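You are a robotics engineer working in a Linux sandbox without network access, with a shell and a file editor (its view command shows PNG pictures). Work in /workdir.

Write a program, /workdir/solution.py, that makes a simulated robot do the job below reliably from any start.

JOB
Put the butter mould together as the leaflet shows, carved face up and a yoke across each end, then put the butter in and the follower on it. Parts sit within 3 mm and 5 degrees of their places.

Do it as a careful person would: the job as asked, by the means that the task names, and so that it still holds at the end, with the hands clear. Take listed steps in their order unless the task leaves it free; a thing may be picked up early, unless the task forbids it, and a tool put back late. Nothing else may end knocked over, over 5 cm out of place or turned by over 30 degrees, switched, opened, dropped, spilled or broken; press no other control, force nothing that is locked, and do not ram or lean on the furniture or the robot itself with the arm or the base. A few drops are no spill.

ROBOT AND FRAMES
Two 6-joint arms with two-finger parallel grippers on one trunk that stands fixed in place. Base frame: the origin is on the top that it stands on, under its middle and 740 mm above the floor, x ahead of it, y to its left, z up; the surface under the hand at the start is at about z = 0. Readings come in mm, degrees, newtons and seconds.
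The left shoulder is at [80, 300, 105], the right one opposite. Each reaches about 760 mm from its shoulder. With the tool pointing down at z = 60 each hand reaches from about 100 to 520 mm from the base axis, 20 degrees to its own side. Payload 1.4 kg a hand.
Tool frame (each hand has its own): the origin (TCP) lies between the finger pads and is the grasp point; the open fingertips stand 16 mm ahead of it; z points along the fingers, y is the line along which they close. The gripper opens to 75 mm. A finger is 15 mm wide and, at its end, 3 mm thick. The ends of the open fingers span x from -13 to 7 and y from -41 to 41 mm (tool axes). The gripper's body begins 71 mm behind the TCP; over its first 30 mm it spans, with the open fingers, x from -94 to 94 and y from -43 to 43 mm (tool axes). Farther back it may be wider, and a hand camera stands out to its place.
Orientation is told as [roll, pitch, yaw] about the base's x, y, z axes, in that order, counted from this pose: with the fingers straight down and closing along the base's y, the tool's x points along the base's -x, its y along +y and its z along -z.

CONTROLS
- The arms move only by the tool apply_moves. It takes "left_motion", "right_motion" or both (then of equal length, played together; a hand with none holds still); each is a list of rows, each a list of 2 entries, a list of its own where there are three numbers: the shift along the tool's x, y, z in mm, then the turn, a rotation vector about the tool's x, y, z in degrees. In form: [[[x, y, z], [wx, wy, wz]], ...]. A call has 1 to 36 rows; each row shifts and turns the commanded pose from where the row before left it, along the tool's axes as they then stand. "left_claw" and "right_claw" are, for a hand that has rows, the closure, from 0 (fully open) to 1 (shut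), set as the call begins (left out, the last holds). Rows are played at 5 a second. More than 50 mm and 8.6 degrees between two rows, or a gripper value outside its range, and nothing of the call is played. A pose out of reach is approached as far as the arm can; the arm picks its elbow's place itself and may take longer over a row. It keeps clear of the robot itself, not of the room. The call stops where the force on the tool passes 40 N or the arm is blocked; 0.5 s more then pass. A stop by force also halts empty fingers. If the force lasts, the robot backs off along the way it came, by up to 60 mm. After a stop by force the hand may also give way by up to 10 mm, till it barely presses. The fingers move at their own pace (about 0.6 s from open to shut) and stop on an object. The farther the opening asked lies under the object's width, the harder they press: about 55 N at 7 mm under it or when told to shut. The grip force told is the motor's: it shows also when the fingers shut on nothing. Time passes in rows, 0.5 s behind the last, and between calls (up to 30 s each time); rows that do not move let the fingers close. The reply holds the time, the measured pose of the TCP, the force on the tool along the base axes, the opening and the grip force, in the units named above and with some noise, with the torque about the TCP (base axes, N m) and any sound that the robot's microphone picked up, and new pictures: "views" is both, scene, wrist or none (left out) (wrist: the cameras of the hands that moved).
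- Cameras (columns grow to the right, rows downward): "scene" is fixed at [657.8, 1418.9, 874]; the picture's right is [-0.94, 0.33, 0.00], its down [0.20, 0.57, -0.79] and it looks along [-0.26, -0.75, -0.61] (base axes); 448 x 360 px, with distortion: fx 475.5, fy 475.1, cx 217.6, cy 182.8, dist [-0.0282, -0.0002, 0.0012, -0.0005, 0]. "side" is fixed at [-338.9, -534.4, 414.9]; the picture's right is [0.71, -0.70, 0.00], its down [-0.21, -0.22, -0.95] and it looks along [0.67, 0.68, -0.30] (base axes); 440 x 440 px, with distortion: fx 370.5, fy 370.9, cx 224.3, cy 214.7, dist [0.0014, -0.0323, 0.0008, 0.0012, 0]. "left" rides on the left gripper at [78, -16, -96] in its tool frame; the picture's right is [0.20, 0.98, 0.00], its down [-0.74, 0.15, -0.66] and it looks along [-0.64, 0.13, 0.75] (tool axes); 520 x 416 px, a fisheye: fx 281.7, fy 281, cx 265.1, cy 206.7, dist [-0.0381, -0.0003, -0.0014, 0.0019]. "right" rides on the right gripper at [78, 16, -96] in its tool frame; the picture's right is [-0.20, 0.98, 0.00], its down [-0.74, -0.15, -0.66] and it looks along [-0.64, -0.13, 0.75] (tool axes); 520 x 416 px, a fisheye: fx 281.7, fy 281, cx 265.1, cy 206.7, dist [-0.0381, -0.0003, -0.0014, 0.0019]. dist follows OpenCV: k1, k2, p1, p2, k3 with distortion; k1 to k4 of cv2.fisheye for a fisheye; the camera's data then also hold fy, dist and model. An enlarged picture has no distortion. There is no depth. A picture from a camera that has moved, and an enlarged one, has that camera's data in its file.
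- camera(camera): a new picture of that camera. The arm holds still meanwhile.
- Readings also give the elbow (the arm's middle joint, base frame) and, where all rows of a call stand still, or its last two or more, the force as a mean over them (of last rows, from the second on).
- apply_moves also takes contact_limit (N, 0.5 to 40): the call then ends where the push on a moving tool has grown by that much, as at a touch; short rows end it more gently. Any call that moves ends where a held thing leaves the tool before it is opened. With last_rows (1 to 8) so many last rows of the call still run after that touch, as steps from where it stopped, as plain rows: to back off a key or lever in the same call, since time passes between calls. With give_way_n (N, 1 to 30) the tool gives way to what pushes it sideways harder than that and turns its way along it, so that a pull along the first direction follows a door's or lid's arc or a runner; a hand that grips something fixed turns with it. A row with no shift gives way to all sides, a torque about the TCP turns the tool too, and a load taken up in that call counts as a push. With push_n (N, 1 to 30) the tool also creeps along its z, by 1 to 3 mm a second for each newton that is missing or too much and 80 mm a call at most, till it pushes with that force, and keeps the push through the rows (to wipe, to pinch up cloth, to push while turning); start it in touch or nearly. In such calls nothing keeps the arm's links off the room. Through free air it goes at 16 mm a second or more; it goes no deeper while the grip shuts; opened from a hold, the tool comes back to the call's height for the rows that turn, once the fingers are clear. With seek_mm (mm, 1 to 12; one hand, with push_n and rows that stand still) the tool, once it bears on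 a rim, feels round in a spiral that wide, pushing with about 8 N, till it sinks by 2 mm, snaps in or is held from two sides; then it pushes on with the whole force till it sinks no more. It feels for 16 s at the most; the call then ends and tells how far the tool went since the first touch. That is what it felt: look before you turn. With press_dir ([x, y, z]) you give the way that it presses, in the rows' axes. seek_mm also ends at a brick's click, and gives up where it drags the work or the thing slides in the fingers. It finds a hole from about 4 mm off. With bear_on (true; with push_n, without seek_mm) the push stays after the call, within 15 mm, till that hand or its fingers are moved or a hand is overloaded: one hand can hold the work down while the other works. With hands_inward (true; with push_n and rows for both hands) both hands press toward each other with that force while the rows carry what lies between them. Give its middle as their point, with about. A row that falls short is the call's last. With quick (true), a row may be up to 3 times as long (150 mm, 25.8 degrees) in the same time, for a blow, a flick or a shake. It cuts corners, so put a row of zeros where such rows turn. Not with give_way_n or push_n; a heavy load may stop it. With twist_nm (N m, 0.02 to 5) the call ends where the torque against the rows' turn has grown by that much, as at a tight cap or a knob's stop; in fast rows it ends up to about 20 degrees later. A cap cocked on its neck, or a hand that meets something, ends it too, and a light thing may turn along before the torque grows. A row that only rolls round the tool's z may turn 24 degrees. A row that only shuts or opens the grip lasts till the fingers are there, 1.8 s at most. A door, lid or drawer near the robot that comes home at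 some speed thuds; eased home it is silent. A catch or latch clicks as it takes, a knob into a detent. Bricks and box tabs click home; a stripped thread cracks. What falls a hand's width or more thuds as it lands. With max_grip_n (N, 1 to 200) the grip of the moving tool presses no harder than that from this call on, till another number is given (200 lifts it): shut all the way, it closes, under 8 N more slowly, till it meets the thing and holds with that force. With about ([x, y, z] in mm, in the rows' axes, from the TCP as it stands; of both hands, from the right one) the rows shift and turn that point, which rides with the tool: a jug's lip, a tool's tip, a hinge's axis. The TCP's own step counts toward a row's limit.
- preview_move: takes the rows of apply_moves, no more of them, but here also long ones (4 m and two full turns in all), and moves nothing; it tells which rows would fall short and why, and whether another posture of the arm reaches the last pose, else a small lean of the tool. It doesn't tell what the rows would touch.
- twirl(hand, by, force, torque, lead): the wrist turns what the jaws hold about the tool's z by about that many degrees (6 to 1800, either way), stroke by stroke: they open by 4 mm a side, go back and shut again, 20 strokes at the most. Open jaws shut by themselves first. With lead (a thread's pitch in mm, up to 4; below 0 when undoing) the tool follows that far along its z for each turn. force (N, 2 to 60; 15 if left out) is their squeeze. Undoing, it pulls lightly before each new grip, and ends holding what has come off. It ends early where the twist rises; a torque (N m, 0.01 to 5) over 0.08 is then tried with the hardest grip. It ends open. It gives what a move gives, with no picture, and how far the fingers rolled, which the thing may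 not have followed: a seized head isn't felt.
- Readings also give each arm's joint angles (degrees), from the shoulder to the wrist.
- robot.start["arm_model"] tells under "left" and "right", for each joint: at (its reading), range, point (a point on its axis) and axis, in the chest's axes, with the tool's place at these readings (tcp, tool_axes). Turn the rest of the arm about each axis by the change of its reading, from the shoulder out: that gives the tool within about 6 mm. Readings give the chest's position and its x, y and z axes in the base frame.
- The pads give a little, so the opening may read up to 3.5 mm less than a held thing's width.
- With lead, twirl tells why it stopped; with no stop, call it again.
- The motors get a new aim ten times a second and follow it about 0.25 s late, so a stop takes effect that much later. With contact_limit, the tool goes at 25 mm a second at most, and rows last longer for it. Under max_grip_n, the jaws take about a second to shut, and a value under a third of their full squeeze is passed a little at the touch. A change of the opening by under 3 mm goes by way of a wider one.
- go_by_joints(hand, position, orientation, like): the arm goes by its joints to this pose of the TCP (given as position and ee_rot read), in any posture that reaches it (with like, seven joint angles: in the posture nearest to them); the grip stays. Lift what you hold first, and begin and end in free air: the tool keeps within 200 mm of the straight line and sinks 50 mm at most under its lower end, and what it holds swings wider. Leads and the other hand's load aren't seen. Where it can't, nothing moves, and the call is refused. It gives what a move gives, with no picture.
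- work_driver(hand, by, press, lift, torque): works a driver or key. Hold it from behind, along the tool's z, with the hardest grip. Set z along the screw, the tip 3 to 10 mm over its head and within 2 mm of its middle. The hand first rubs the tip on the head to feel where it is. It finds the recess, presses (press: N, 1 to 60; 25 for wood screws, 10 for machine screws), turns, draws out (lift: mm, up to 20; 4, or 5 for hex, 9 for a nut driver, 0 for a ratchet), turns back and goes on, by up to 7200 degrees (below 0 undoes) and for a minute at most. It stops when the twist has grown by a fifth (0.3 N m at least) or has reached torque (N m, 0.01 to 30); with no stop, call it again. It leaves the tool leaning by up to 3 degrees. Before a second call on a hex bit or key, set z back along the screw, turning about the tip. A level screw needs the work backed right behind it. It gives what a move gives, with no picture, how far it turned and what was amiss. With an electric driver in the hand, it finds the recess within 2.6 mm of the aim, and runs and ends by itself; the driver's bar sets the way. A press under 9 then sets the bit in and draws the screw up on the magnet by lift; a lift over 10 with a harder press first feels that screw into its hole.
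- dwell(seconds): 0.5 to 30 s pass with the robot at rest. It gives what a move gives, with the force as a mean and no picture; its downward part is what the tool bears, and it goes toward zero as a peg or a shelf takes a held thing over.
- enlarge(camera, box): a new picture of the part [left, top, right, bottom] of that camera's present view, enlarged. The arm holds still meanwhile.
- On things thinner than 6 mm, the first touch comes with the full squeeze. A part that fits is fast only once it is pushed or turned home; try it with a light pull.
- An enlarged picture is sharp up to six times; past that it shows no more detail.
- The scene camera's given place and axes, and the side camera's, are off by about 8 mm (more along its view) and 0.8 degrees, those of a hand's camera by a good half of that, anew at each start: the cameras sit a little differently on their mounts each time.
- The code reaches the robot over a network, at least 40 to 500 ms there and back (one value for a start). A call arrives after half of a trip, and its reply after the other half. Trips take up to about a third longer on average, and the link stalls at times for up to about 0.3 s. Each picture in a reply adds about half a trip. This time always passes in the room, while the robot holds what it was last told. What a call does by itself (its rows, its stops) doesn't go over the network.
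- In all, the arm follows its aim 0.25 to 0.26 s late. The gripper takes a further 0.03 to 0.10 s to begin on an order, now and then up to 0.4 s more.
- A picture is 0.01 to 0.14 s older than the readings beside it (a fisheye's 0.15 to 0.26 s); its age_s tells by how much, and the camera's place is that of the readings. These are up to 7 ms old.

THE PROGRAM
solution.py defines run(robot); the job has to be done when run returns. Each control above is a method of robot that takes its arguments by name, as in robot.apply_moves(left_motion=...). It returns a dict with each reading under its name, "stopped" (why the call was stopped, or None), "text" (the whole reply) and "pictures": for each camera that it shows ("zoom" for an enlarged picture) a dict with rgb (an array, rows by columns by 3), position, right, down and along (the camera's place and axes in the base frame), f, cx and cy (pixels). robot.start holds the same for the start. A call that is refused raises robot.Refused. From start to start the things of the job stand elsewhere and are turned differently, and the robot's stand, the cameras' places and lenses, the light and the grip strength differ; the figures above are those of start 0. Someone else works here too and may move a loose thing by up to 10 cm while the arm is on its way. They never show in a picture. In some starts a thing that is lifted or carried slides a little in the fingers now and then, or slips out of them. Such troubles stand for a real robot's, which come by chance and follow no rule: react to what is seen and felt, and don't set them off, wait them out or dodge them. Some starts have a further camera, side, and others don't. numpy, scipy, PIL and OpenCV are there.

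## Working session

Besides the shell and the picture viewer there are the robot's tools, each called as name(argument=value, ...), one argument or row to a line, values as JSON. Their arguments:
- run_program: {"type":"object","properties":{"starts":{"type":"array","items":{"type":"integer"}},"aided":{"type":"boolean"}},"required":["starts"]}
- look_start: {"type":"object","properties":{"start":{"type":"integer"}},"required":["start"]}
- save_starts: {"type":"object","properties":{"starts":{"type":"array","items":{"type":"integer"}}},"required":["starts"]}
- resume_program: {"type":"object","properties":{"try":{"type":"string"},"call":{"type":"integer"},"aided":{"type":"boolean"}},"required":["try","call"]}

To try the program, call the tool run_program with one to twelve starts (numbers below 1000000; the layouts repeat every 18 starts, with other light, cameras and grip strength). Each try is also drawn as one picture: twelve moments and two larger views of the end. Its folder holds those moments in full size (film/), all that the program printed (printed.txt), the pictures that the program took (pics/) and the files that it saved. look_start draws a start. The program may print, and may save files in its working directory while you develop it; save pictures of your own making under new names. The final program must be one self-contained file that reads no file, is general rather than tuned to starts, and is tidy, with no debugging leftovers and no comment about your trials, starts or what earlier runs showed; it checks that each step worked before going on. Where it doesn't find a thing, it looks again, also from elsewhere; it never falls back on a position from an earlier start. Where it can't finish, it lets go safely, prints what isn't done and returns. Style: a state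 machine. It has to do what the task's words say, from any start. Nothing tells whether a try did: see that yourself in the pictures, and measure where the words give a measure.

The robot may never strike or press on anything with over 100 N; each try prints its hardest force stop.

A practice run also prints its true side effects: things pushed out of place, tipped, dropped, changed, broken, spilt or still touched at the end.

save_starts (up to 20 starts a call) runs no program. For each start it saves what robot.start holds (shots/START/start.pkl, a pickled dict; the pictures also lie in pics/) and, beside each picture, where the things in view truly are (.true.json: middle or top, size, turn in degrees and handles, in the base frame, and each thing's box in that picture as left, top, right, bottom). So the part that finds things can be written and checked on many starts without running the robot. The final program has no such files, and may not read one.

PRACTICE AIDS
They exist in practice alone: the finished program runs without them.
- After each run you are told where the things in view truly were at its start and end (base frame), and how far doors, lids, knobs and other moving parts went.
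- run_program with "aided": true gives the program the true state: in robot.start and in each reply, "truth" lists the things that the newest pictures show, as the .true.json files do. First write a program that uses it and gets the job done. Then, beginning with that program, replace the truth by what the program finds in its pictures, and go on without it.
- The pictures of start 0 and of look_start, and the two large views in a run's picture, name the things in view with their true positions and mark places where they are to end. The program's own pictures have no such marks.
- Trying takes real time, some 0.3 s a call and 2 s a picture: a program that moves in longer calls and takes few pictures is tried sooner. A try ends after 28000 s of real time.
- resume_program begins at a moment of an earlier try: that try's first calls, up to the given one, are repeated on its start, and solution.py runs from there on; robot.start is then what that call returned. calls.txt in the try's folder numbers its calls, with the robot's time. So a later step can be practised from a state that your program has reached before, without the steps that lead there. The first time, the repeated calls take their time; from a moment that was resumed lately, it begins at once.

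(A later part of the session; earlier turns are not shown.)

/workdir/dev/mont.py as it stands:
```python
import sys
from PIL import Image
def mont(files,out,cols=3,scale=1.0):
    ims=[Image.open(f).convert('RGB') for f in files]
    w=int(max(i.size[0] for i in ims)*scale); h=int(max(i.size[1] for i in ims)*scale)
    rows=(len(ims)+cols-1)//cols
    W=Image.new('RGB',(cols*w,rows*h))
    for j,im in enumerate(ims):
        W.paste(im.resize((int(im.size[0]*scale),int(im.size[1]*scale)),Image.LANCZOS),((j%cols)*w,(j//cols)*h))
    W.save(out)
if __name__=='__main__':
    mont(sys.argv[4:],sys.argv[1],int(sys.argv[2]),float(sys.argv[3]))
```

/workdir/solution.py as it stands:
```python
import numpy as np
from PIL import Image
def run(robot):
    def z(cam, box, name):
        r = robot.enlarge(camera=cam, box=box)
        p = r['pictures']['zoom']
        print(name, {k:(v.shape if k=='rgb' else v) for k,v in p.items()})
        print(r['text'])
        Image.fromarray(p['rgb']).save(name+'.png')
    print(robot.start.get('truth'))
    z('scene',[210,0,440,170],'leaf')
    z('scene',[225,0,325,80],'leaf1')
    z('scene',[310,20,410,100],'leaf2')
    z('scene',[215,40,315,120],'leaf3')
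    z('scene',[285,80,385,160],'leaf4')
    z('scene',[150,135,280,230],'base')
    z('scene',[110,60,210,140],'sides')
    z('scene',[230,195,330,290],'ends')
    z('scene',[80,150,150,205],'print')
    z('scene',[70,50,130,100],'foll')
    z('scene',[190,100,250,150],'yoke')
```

View /workdir/dev/m1.png

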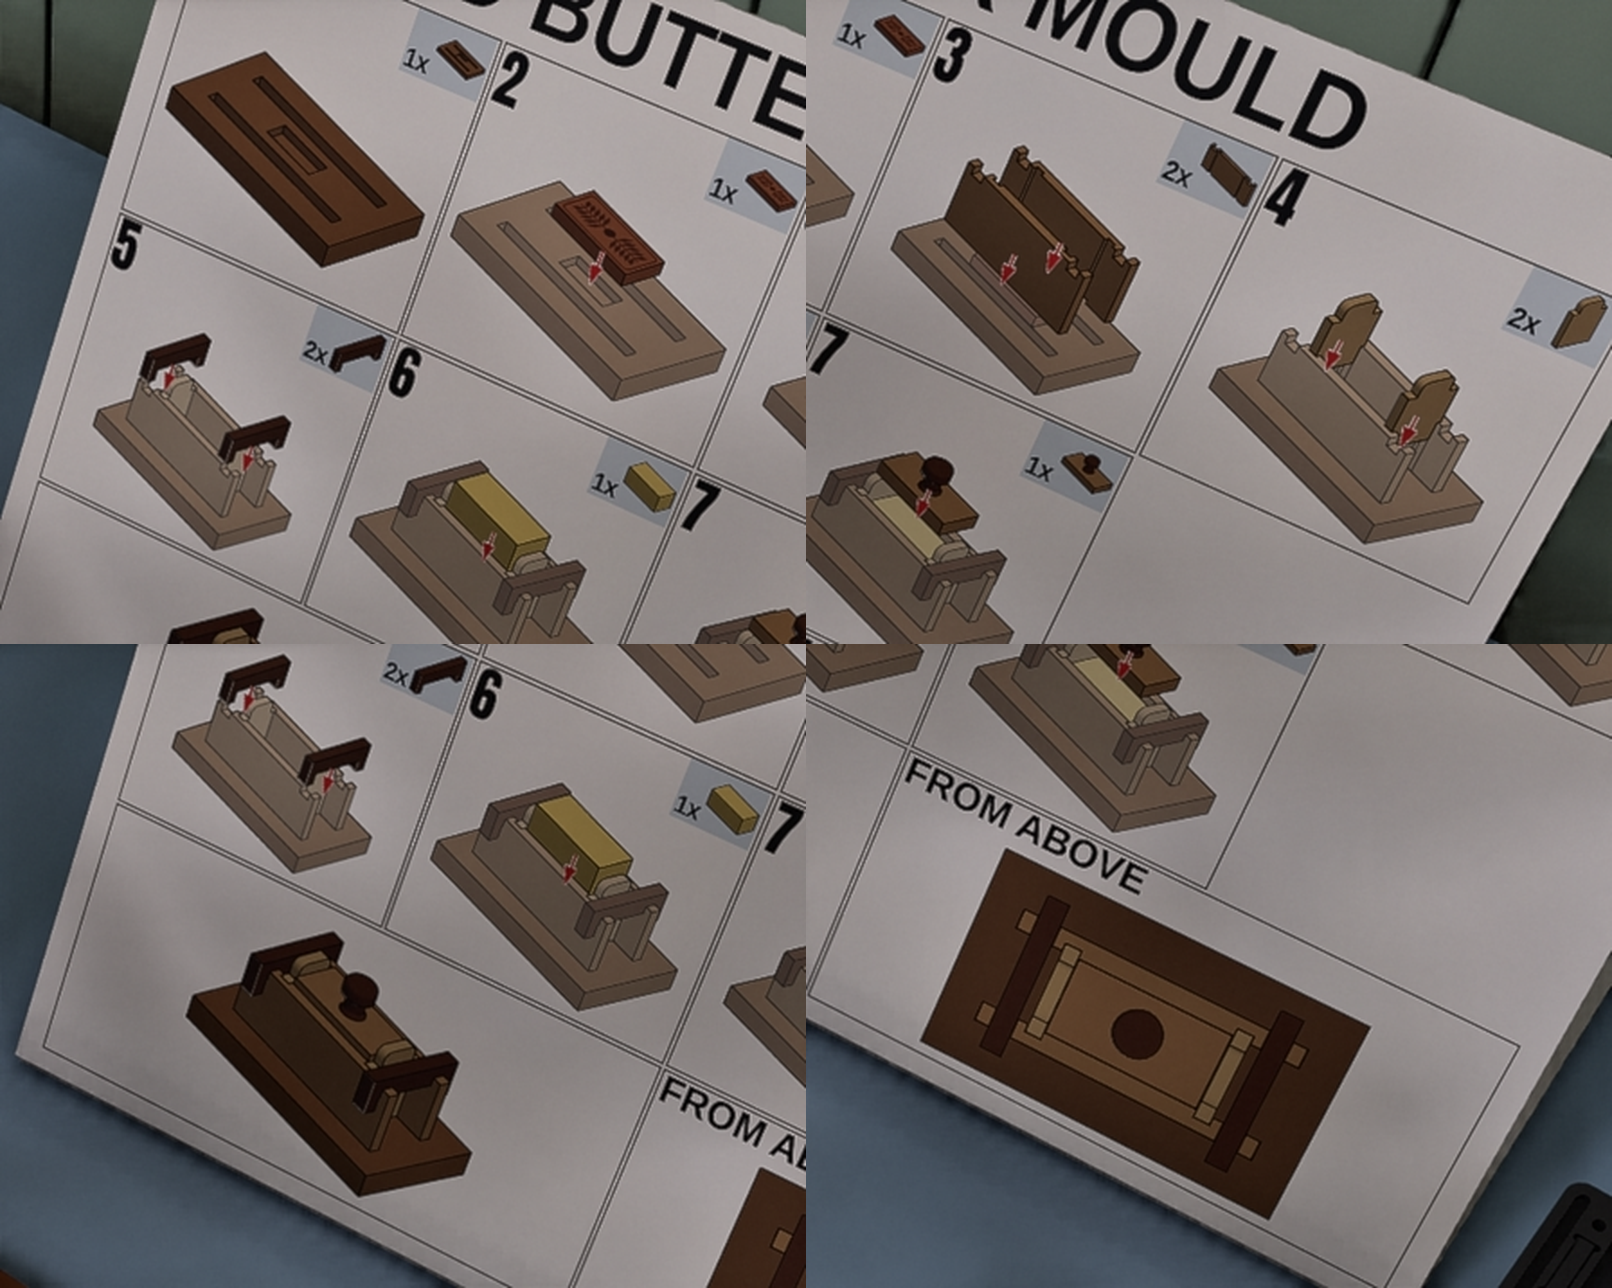

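View /workdir/dev/m2.png

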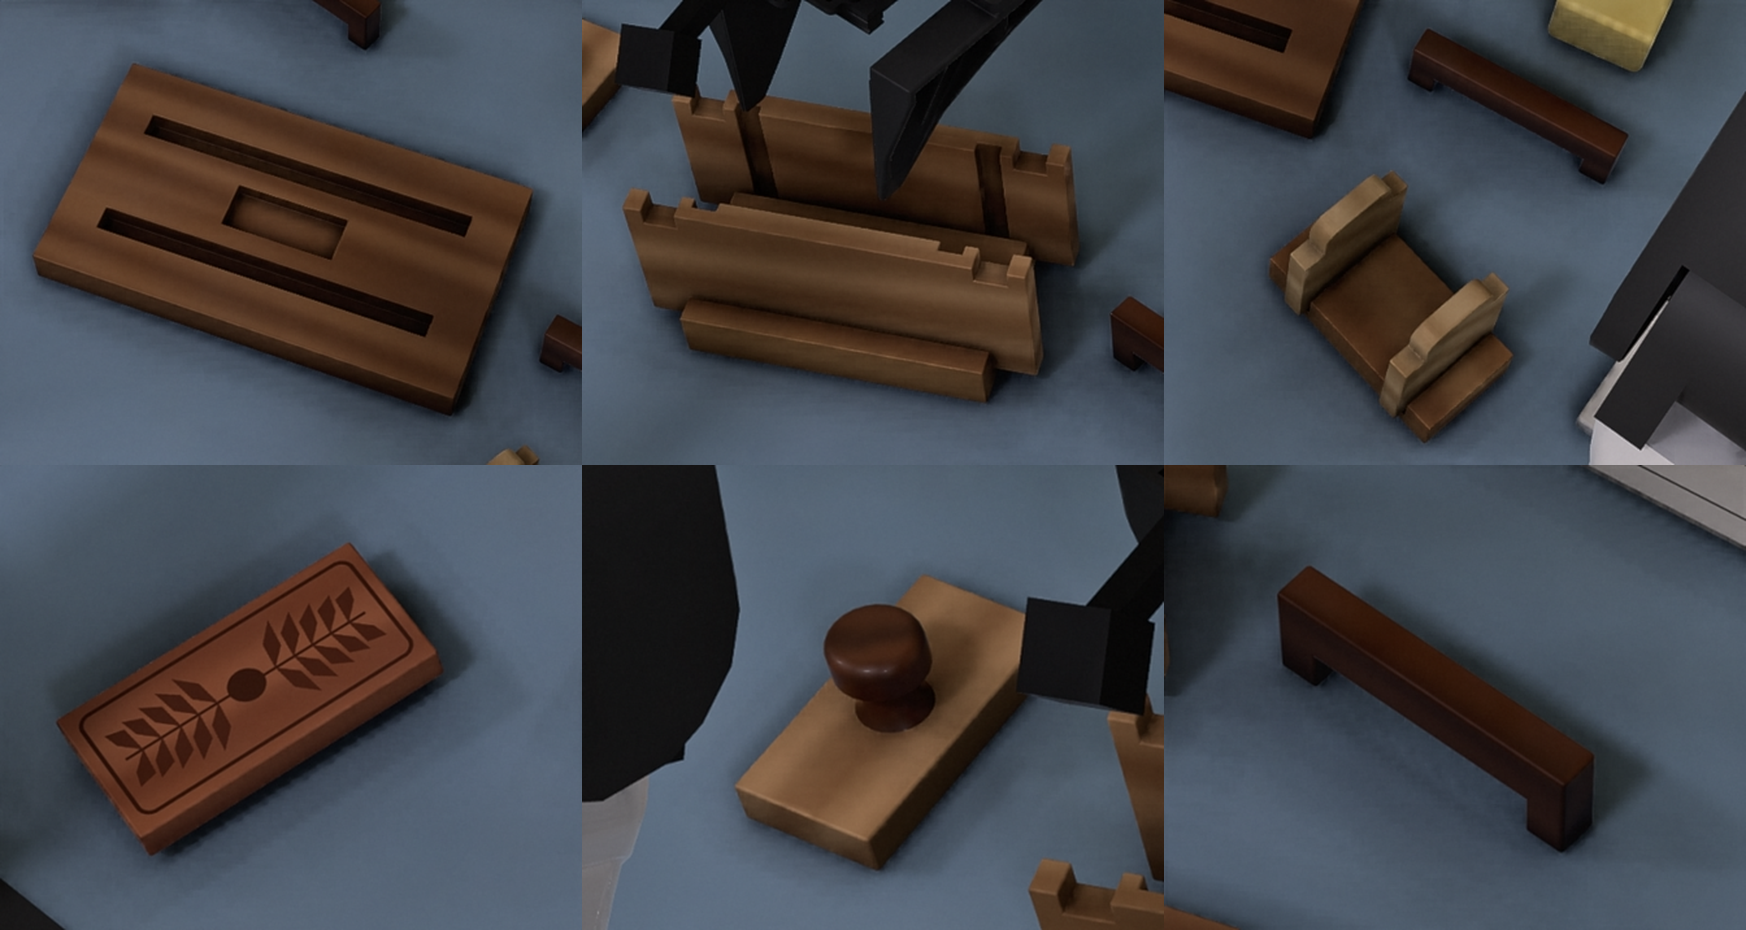

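View /workdir/runs/002_start2/film.png

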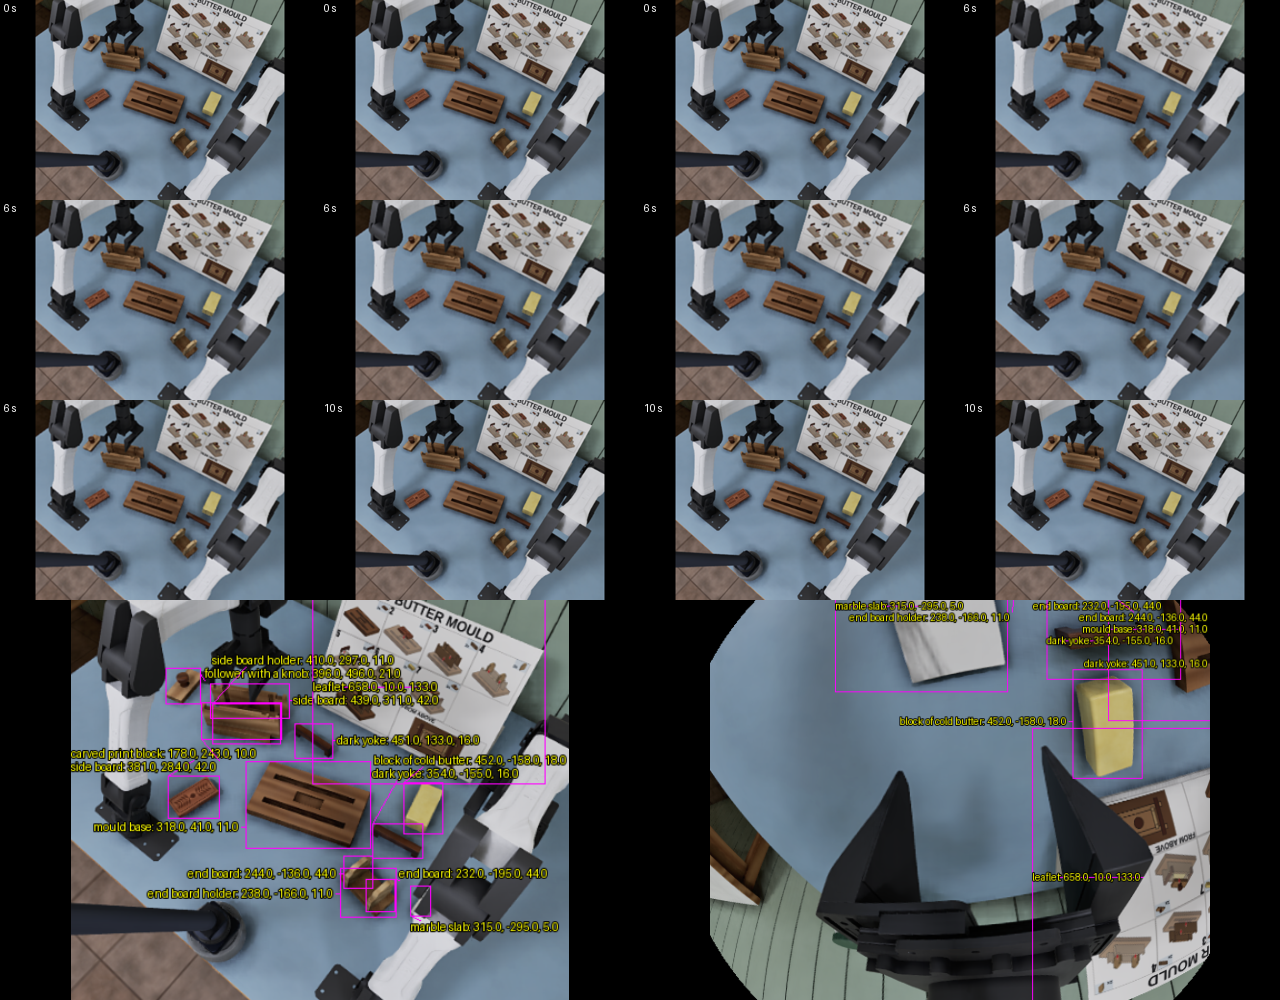

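```bash
cd /workdir; cat > dev/cams.py <<'E'
import json,glob,pickle,numpy as np
from scipy.spatial.transform import Rotation as Ro
np.set_printoptions(precision=3,suppress=True,linewidth=200)
R0=np.diag([-1.,1,-1])
for s in range(18):
    st=pickle.load(open(f'shots/{s}/start.pkl','rb'))
    for h in('left','right'):
        p=st['pictures'][h]
        R=Ro.from_euler('xyz',st[h+'_ee_rot'],degrees=True).as_matrix()@R0
        t=np.array(st[h+'_position'])
        A=np.array(st['arm_model'][h]['tool_axes']).T
        print(s,h,R.T@(p['position']-t),R.T@p['along'],R.T@p['right'],p['f'],p['fy'],p['cx'],p['cy'],p['dist'],p['rgb'].shape,np.abs(A-R).max().round(4), st[h+'_ee_rot'])
print()
for s in range(18):
    th={}
    for f in glob.glob(f'shots/{s}/pics/*.true.json'):
        for t in json.load(open(f))['things']:
            th[(t['name'],tuple(t['centre']))]=t
    o=[]
    for k in sorted(th):
        t=th[k]
        if 'jar' in t['name'] or 'holder' in t['name'] or t['name'] in('leaflet','marble slab'): continue
        c=np.array(t['centre'][:2])
        o.append('%s %d/%d'%(t['name'].split()[-1 if t['name'][0] in 'bdm' else 0][:4],np.linalg.norm(c-[60,300]),np.linalg.norm(c-[60,-300])))
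    print(s,' | '.join(o))
E
python3 dev/cams.py; python3 dev/mont.py dev/m1.png 2 1.5 runs/003_start12/pics/000_scene.png runs/003_start12/pics/000_left.png shots/2/pics/000_left.png shots/3/pics/000_left.png
```

```text
0 left [ 78.63  -15.693 -96.918] [-0.643  0.134  0.754] [0.205 0.979 0.001] 281.7 281.0 265.1 206.7 [-0.038 -0.    -0.001  0.002] (416, 520, 3) 0.0008 [-0.5, -0.4, 0.4]
0 right [ 77.902  15.848 -95.549] [-0.642 -0.133  0.755] [-0.202  0.979  0.   ] 281.7 281.0 265.1 206.7 [-0.038 -0.    -0.001  0.002] (416, 520, 3) 0.0005 [0.5, -0.5, -0.5]
1 left [ 78.488 -15.352 -96.658] [-0.645  0.132  0.753] [0.202 0.979 0.001] 281.7 281.0 265.1 206.7 [-0.038 -0.    -0.001  0.002] (416, 520, 3) 0.0005 [-0.5, -0.5, 0.5]
1 right [ 77.679  16.119 -95.471] [-0.645 -0.135  0.752] [-0.205  0.979  0.   ] 281.7 281.0 265.1 206.7 [-0.038 -0.    -0.001  0.002] (416, 520, 3) 0.0005 [0.4, -0.5, -0.4]
2 left [ 77.833 -16.733 -96.939] [-0.644  0.135  0.753] [ 0.205  0.979 -0.001] 281.7 281.0 265.1 206.7 [-0.038 -0.    -0.001  0.002] (416, 520, 3) 0.0009 [-0.6, -0.3, 0.5]
2 right [ 78.443  16.284 -95.712] [-0.644 -0.132  0.754] [-0.202  0.979 -0.001] 281.7 281.0 265.1 206.7 [-0.038 -0.    -0.001  0.002] (416, 520, 3) 0.0009 [0.5, -0.4, -0.4]
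3 left [ 78.782 -15.724 -96.626] [-0.642  0.133  0.755] [0.203 0.979 0.001] 281.7 281.0 265.1 206.7 [-0.038 -0.    -0.001  0.002] (416, 520, 3) 0.0006 [-0.2, 0.6, 0.6]
3 right [ 77.936  15.919 -95.927] [-0.643 -0.134  0.754] [-0.202  0.979  0.001] 281.7 281.0 265.1 206.7 [-0.038 -0.    -0.001  0.002] (416, 520, 3) 0.0004 [0.3, -0.3, -0.5]
4 left [ 77.526 -16.525 -96.74 ] [-0.642  0.134  0.755] [ 0.203  0.979 -0.002] 281.7 281.0 265.1 206.7 [-0.038 -0.    -0.001  0.002] (416, 520, 3) 0.0005 [-0.5, -0.5, 0.6]
4 right [ 78.343  16.218 -95.838] [-0.642 -0.133  0.755] [-0.204  0.979 -0.001] 281.7 281.0 265.1 206.7 [-0.038 -0.    -0.001  0.002] (416, 520, 3) 0.0009 [0.4, -0.4, -0.4]
5 left [ 79.398 -16.704 -96.415] [-0.644  0.133  0.754] [0.203 0.979 0.001] 281.7 281.0 265.1 206.7 [-0.038 -0.    -0.001  0.002] (416, 520, 3) 0.0006 [-0.5, -0.4, 0.6]
5 right [ 78.239  16.843 -95.871] [-0.643 -0.133  0.754] [-0.203  0.979 -0.   ] 281.7 281.0 265.1 206.7 [-0.038 -0.    -0.001  0.002] (416, 520, 3) 0.0008 [0.4, -0.5, -0.6]
6 left [ 77.501 -16.793 -96.765] [-0.643  0.133  0.755] [ 0.203  0.979 -0.   ] 281.7 281.0 265.1 206.7 [-0.038 -0.    -0.001  0.002] (416, 520, 3) 0.0007 [-0.4, -0.5, 0.5]
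6 right [ 78.739  15.883 -95.817] [-0.643 -0.133  0.754] [-0.202  0.979  0.   ] 281.7 281.0 265.1 206.7 [-0.038 -0.    -0.001  0.002] (416, 520, 3) 0.0006 [0.5, -0.4, -0.4]
7 left [ 78.815 -15.815 -97.157] [-0.643  0.132  0.754] [ 0.201  0.979 -0.   ] 281.7 281.0 265.1 206.7 [-0.038 -0.    -0.001  0.002] (416, 520, 3) 0.0008 [-0.5, -0.5, 0.6]
7 right [ 77.729  16.277 -95.791] [-0.643 -0.133  0.754] [-0.204  0.979 -0.001] 281.7 281.0 265.1 206.7 [-0.038 -0.    -0.001  0.002] (416, 520, 3) 0.0003 [0.5, 0.2, 0.4]
8 left [ 77.492 -16.064 -96.943] [-0.643  0.135  0.754] [ 0.204  0.979 -0.001] 281.7 281.0 265.1 206.7 [-0.038 -0.    -0.001  0.002] (416, 520, 3) 0.0004 [-0.5, -0.5, 0.5]
8 right [ 78.374  15.917 -95.879] [-0.643 -0.132  0.755] [-0.203  0.979 -0.002] 281.7 281.0 265.1 206.7 [-0.038 -0.    -0.001  0.002] (416, 520, 3) 0.0008 [0.4, -0.5, -0.4]
9 left [ 78.992 -16.283 -97.282] [-0.643  0.135  0.754] [ 0.204  0.979 -0.001] 281.7 281.0 265.1 206.7 [-0.038 -0.    -0.001  0.002] (416, 520, 3) 0.0003 [-0.4, -0.5, 0.5]
9 right [ 77.767  16.619 -95.967] [-0.643 -0.132  0.754] [-0.202  0.98  -0.001] 281.7 281.0 265.1 206.7 [-0.038 -0.    -0.001  0.002] (416, 520, 3) 0.0006 [0.5, -0.3, -0.6]
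10 left [ 79.606 -15.925 -96.723] [-0.643  0.134  0.754] [0.204 0.979 0.   ] 281.7 281.0 265.1 206.7 [-0.038 -0.    -0.001  0.002] (416, 520, 3) 0.0008 [-0.5, -0.4, 0.3]
10 right [ 77.673  16.284 -95.533] [-0.642 -0.132  0.756] [-0.202  0.979 -0.   ] 281.7 281.0 265.1 206.7 [-0.038 -0.    -0.001  0.002] (416, 520, 3) 0.0008 [0.4, -0.4, -0.5]
11 left [ 77.969 -16.865 -96.813] [-0.643  0.132  0.754] [0.203 0.979 0.002] 281.7 281.0 265.1 206.7 [-0.038 -0.    -0.001  0.002] (416, 520, 3) 0.0006 [-0.6, -0.5, 0.4]
11 right [ 78.847  16.613 -95.639] [-0.643 -0.135  0.754] [-0.203  0.979  0.002] 281.7 281.0 265.1 206.7 [-0.038 -0.    -0.001  0.002] (416, 520, 3) 0.0008 [0.4, -0.4, -0.4]
12 left [ 77.693 -16.633 -97.113] [-0.641  0.134  0.756] [ 0.203  0.979 -0.001] 281.7 281.0 265.1 206.7 [-0.038 -0.    -0.001  0.002] (416, 520, 3) 0.0008 [-0.6, -0.5, 0.5]
12 right [ 78.776  16.114 -95.781] [-0.642 -0.133  0.755] [-0.203  0.979 -0.001] 281.7 281.0 265.1 206.7 [-0.038 -0.    -0.001  0.002] (416, 520, 3) 0.0008 [0.4, -0.5, -0.4]
13 left [ 78.637 -16.895 -97.108] [-0.642  0.132  0.755] [0.201 0.98  0.   ] 281.7 281.0 265.1 206.7 [-0.038 -0.    -0.001  0.002] (416, 520, 3) 0.0005 [-0.5, -0.4, 0.4]
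13 right [ 78.612  16.583 -95.572] [-0.643 -0.135  0.754] [-0.204  0.979  0.001] 281.7 281.0 265.1 206.7 [-0.038 -0.    -0.001  0.002] (416, 520, 3) 0.0005 [0.5, -0.3, -0.4]
14 left [ 78.838 -16.622 -96.939] [-0.644  0.133  0.754] [ 0.202  0.979 -0.001] 281.7 281.0 265.1 206.7 [-0.038 -0.    -0.001  0.002] (416, 520, 3) 0.0007 [-0.4, -0.4, 0.4]
14 right [ 78.409  16.88  -95.972] [-0.644 -0.133  0.753] [-0.203  0.979 -0.   ] 281.7 281.0 265.1 206.7 [-0.038 -0.    -0.001  0.002] (416, 520, 3) 0.0007 [0.4, -0.5, -0.5]
15 left [ 78.867 -16.66  -96.923] [-0.643  0.134  0.754] [0.204 0.979 0.   ] 281.7 281.0 265.1 206.7 [-0.038 -0.    -0.001  0.002] (416, 520, 3) 0.0004 [-0.6, -0.5, 0.4]
15 right [ 77.905  16.45  -95.744] [-0.643 -0.134  0.754] [-0.203  0.979  0.001] 281.7 281.0 265.1 206.7 [-0.038 -0.    -0.001  0.002] (416, 520, 3) 0.0006 [0.5, -0.5, -0.5]
16 left [ 78.053 -15.632 -97.189] [-0.643  0.134  0.754] [ 0.203  0.979 -0.001] 281.7 281.0 265.1 206.7 [-0.038 -0.    -0.001  0.002] (416, 520, 3) 0.0008 [-0.6, -0.4, 0.5]
16 right [ 78.009  16.121 -95.8  ] [-0.643 -0.133  0.754] [-0.203  0.979  0.   ] 281.7 281.0 265.1 206.7 [-0.038 -0.    -0.001  0.002] (416, 520, 3) 0.0007 [0.4, -0.3, -0.4]
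17 left [ 78.396 -16.66  -96.855] [-0.643  0.134  0.755] [0.204 0.979 0.   ] 281.7 281.0 265.1 206.7 [-0.038 -0.    -0.001  0.002] (416, 520, 3) 0.0007 [-0.1, 0.6, 0.6]
17 right [ 78.177  16.513 -95.563] [-0.643 -0.133  0.755] [-0.204  0.979 -0.   ] 281.7 281.0 265.1 206.7 [-0.038 -0.    -0.001  0.002] (416, 520, 3) 0.0007 [0.3, -0.4, -0.5]

0 butt 320/308 | carv 244/844 | yoke 340/556 | yoke 465/563 | end 188/472 | end 243/419 | foll 584/1144 | base 302/708 | side 420/939 | side 476/974
1 butt 479/152 | carv 252/789 | yoke 620/374 | yoke 528/452 | end 423/336 | end 409/396 | foll 139/556 | base 365/579 | side 380/792 | side 444/841
2 butt 602/416 | carv 131/555 | yoke 541/327 | yoke 425/583 | end 524/201 | end 473/246 | foll 388/864 | base 365/427 | side 321/666 | side 379/719
3 butt 482/417 | carv 359/722 | yoke 143/534 | yoke 357/779 | end 305/615 | end 339/576 | foll 597/1122 | base 248/825 | side 381/894 | side 441/935
4 butt 415/249 | carv 501/1073 | yoke 422/453 | yoke 402/645 | end 288/448 | end 341/405 | foll 154/752 | base 190/647 | side 414/923 | side 454/931
5 butt 797/211 | carv 206/497 | yoke 576/454 | yoke 842/472 | end 584/105 | end 542/154 | foll 342/289 | base 552/304 | side 345/490 | side 396/534
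6 butt 403/230 | carv 243/684 | yoke 518/433 | yoke 429/604 | end 447/298 | end 401/349 | foll 192/781 | base 260/481 | side 385/798 | side 442/818
7 butt 528/237 | carv 244/760 | yoke 427/599 | yoke 506/496 | end 433/410 | end 490/390 | foll 133/731 | base 271/536 | side 383/813 | side 448/862
8 butt 648/320 | carv 151/492 | yoke 498/463 | yoke 622/401 | end 518/216 | end 578/204 | foll 409/665 | base 370/376 | side 251/612 | side 314/641
9 butt 781/240 | carv 420/193 | yoke 599/282 | yoke 693/343 | end 603/178 | end 546/195 | foll 180/420 | base 457/368 | side 334/618 | side 394/663
10 butt 573/154 | carv 205/663 | yoke 487/493 | yoke 596/453 | end 382/337 | end 437/295 | foll 408/946 | base 287/498 | side 329/737 | side 391/761
11 butt 768/181 | carv 574/451 | yoke 613/209 | yoke 764/349 | end 587/283 | end 556/327 | foll 449/712 | base 279/358 | side 292/542 | side 344/588
12 butt 587/302 | carv 232/553 | yoke 616/364 | yoke 550/447 | end 416/250 | end 475/210 | foll 156/685 | base 410/488 | side 352/662 | side 407/717
13 butt 650/400 | carv 227/827 | yoke 491/560 | yoke 602/477 | end 362/335 | end 419/291 | foll 154/718 | base 261/486 | side 379/817 | side 428/823
14 butt 740/315 | carv 176/540 | yoke 467/432 | yoke 589/424 | end 489/278 | end 548/262 | foll 214/746 | base 355/416 | side 262/631 | side 325/652
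15 butt 697/144 | carv 473/555 | yoke 409/273 | yoke 643/373 | end 594/200 | end 547/235 | foll 229/393 | base 439/385 | side 286/605 | side 348/639
16 butt 678/336 | carv 231/396 | yoke 483/481 | yoke 421/617 | end 375/285 | end 435/239 | foll 226/775 | base 357/433 | side 288/659 | side 352/693
17 butt 412/215 | carv 157/724 | yoke 419/473 | yoke 592/435 | end 338/357 | end 398/327 | foll 301/870 | base 289/547 | side 302/775 | side 361/798
```

View /workdir/dev/m1.png

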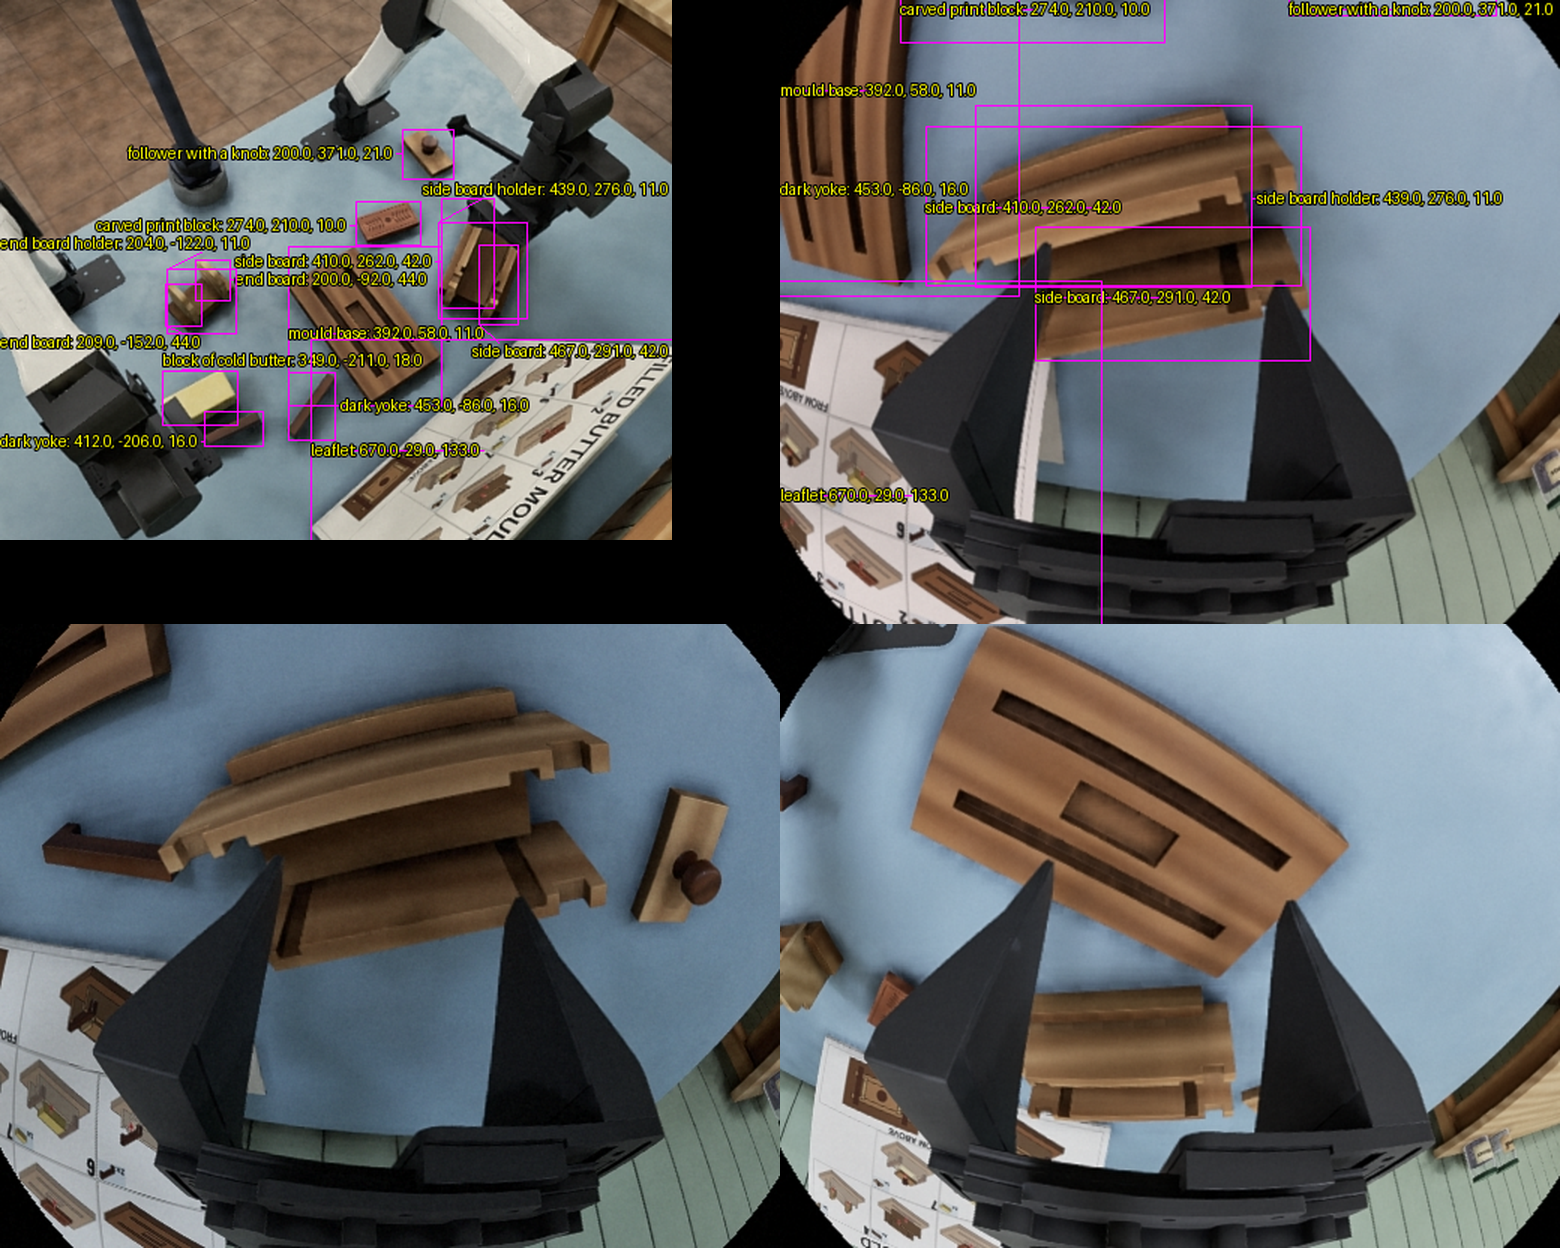

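```bash
cd /workdir; cat > dev/kin0.py <<'E'
import numpy as np, pickle
from scipy.spatial.transform import Rotation as Ro
R0=np.diag([-1.,1,-1])
def rv(v): return Ro.from_rotvec(v).as_matrix()
def lg(R): return Ro.from_matrix(R).as_rotvec()
def mk(R,p):
    T=np.eye(4);T[:3,:3]=R;T[:3,3]=p;return T
def inv(T): return mk(T[:3,:3].T,-T[:3,:3].T@T[:3,3])
def rpy(p,e): return mk(Ro.from_euler('xyz',e,degrees=True).as_matrix()@R0,p)
IDX=[0,1,3,4,5,6]
class Kin:
    def __init__(s,st,h):
        m=st['arm_model'][h]
        s.at=np.array(m['at'])[IDX]; s.rng=np.array(m['range'])[IDX]
        s.pt=np.array(m['point'])[IDX]+[0,0,105.]; s.ax=np.array(m['axis'])[IDX]; s.ax/=np.linalg.norm(s.ax,axis=1)[:,None]
        s.T0=mk(Ro.from_matrix(np.array(m['tool_axes']).T).as_matrix(),np.array(m['tcp'])+[0,0,105.])
    def frames(s,q):
        T=np.eye(4);P=[];A=[];F=[]
        for i in range(6):
            P.append(T[:3,:3]@s.pt[i]+T[:3,3]);A.append(T[:3,:3]@s.ax[i])
            R=rv(s.ax[i]*np.radians(q[i]-s.at[i]))
            T=T@mk(R,s.pt[i]-R@s.pt[i]);F.append(T)
        return T@s.T0,np.array(P),np.array(A),F
    def fk(s,q): return s.frames(q)[0]
    def ik(s,T,q0=None):
        q=np.array(s.at if q0 is None else q0,float)
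        for it in range(60):
            C,P,A,_=s.frames(q)
            e=np.r_[T[:3,3]-C[:3,3],200*lg(T[:3,:3]@C[:3,:3].T)]
            if np.linalg.norm(e)<0.02: break
            J=np.vstack([np.cross(A,C[:3,3]-P).T,200*A.T])
            d=np.linalg.solve(J.T@J+25*np.eye(6),J.T@e)
            d*=min(1,0.4/np.abs(d).max())
            q=np.clip(q+np.degrees(d),s.rng[:,0],s.rng[:,1])
        return q,np.linalg.norm(e)
E
cat > dev/exp1.py <<'E'
def run(robot):
    st=robot.start
    log=[('start',{},st)]
    def call(n,**k):
        r=getattr(robot,n)(**k); log.append((n,k,r)); return r
    K={h:Kin(st,h) for h in('left','right')}
    cmd={h:rpy(st[h+'_position'],st[h+'_ee_rot']) for h in K}
    def rows(A,B,step=30,ang=7):
        D=inv(A)@B; w=lg(D[:3,:3]); n=int(max(1,np.ceil(np.linalg.norm(D[:3,3])/step),np.ceil(np.degrees(np.linalg.norm(w))/ang)))
        out=[]
        for i in range(n):
            Ri=rv(w*i/n); out.append([(Ri.T@D[:3,3]/n).tolist(),np.degrees(w/n).tolist()])
        return out
    def go(h,T,extra=2,views='none',**k):
        rr=rows(cmd[h],T)+[[[0,0,0],[0,0,0]]]*extra
        while rr:
            r=call('apply_moves',**{h+'_motion':rr[:36]},**(dict(views=views) if views!='none' else {}),**k); rr=rr[36:]
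        cmd[h]=T
        M=rpy(r[h+'_position'],r[h+'_ee_rot'])
        print('%.1f'%r['t'],h,'cmd',T[:3,3].round(1),'err',(M[:3,3]-T[:3,3]).round(1),np.degrees(lg(M[:3,:3]@T[:3,:3].T)).round(2),'F',r[h+'_contact_force'],r['stopped'],r[h+'_joint angles'])
        return r
    h='left'
    r=go(h,rpy([350,296,180],[0,0,0]))
    print(r['text']); print(r.keys())
    T=cmd[h].copy()
    for i in range(3): go(h,T)
    for ax in range(3):
        for d in [1,1,1,1,1,1,2,2,-1,-1,-1,-1,-1,-1,-2,-2]:
            T=T.copy(); T[ax,3]+=d; go(h,T,extra=0)
    rng=np.random.default_rng(0)
    base=[t for t in st['truth'] if t['name']=='mould base'][0]
    c=np.array(base['centre'])
    for h,N in(('left',30),('right',14)):
        n=0
        if h=='right': go('left',rpy([300,296,180],[0,0,0])); go(h,rpy([350,-296,180],[0,0,0]))
        q=np.array(log[-1][2][h+'_joint angles'])[IDX]
        while n<N:
            yaw=rng.uniform(-180,180)
            T=rpy([0,0,0],[rng.uniform(-25,25),rng.uniform(-25,25),yaw])
            tgt=np.array([rng.uniform(0,40),rng.uniform(-25,25),rng.uniform(60,170)])
            T[:3,3]=c-T[:3,:3]@tgt
            if T[2,3]<115 or T[0,3]>400: continue
            qq,e=K[h].ik(T,q)
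            if e>0.1 or np.min(np.minimum(qq-K[h].rng[:,0],K[h].rng[:,1]-qq))<5: continue
            ok=True
            A=cmd[h]; w=lg(A[:3,:3].T@T[:3,:3]); q1=q
            for u in np.linspace(0,1,8):
                q1,e=K[h].ik(mk(A[:3,:3]@rv(w*u),A[:3,3]*(1-u)+T[:3,3]*u),q1)
                if e>0.1: ok=False;break
            if not ok: continue
            q=qq;n+=1
            go(h,T,extra=3,views='wrist')
    pickle.dump(log,open('log.pkl','wb'))
E
cat dev/kin0.py dev/exp1.py > solution.py
```

```text
(no output)
```

run_program(
  starts=[2],
  aided=true,
)

```text
start 2: the simulator could not run this start; take another
```

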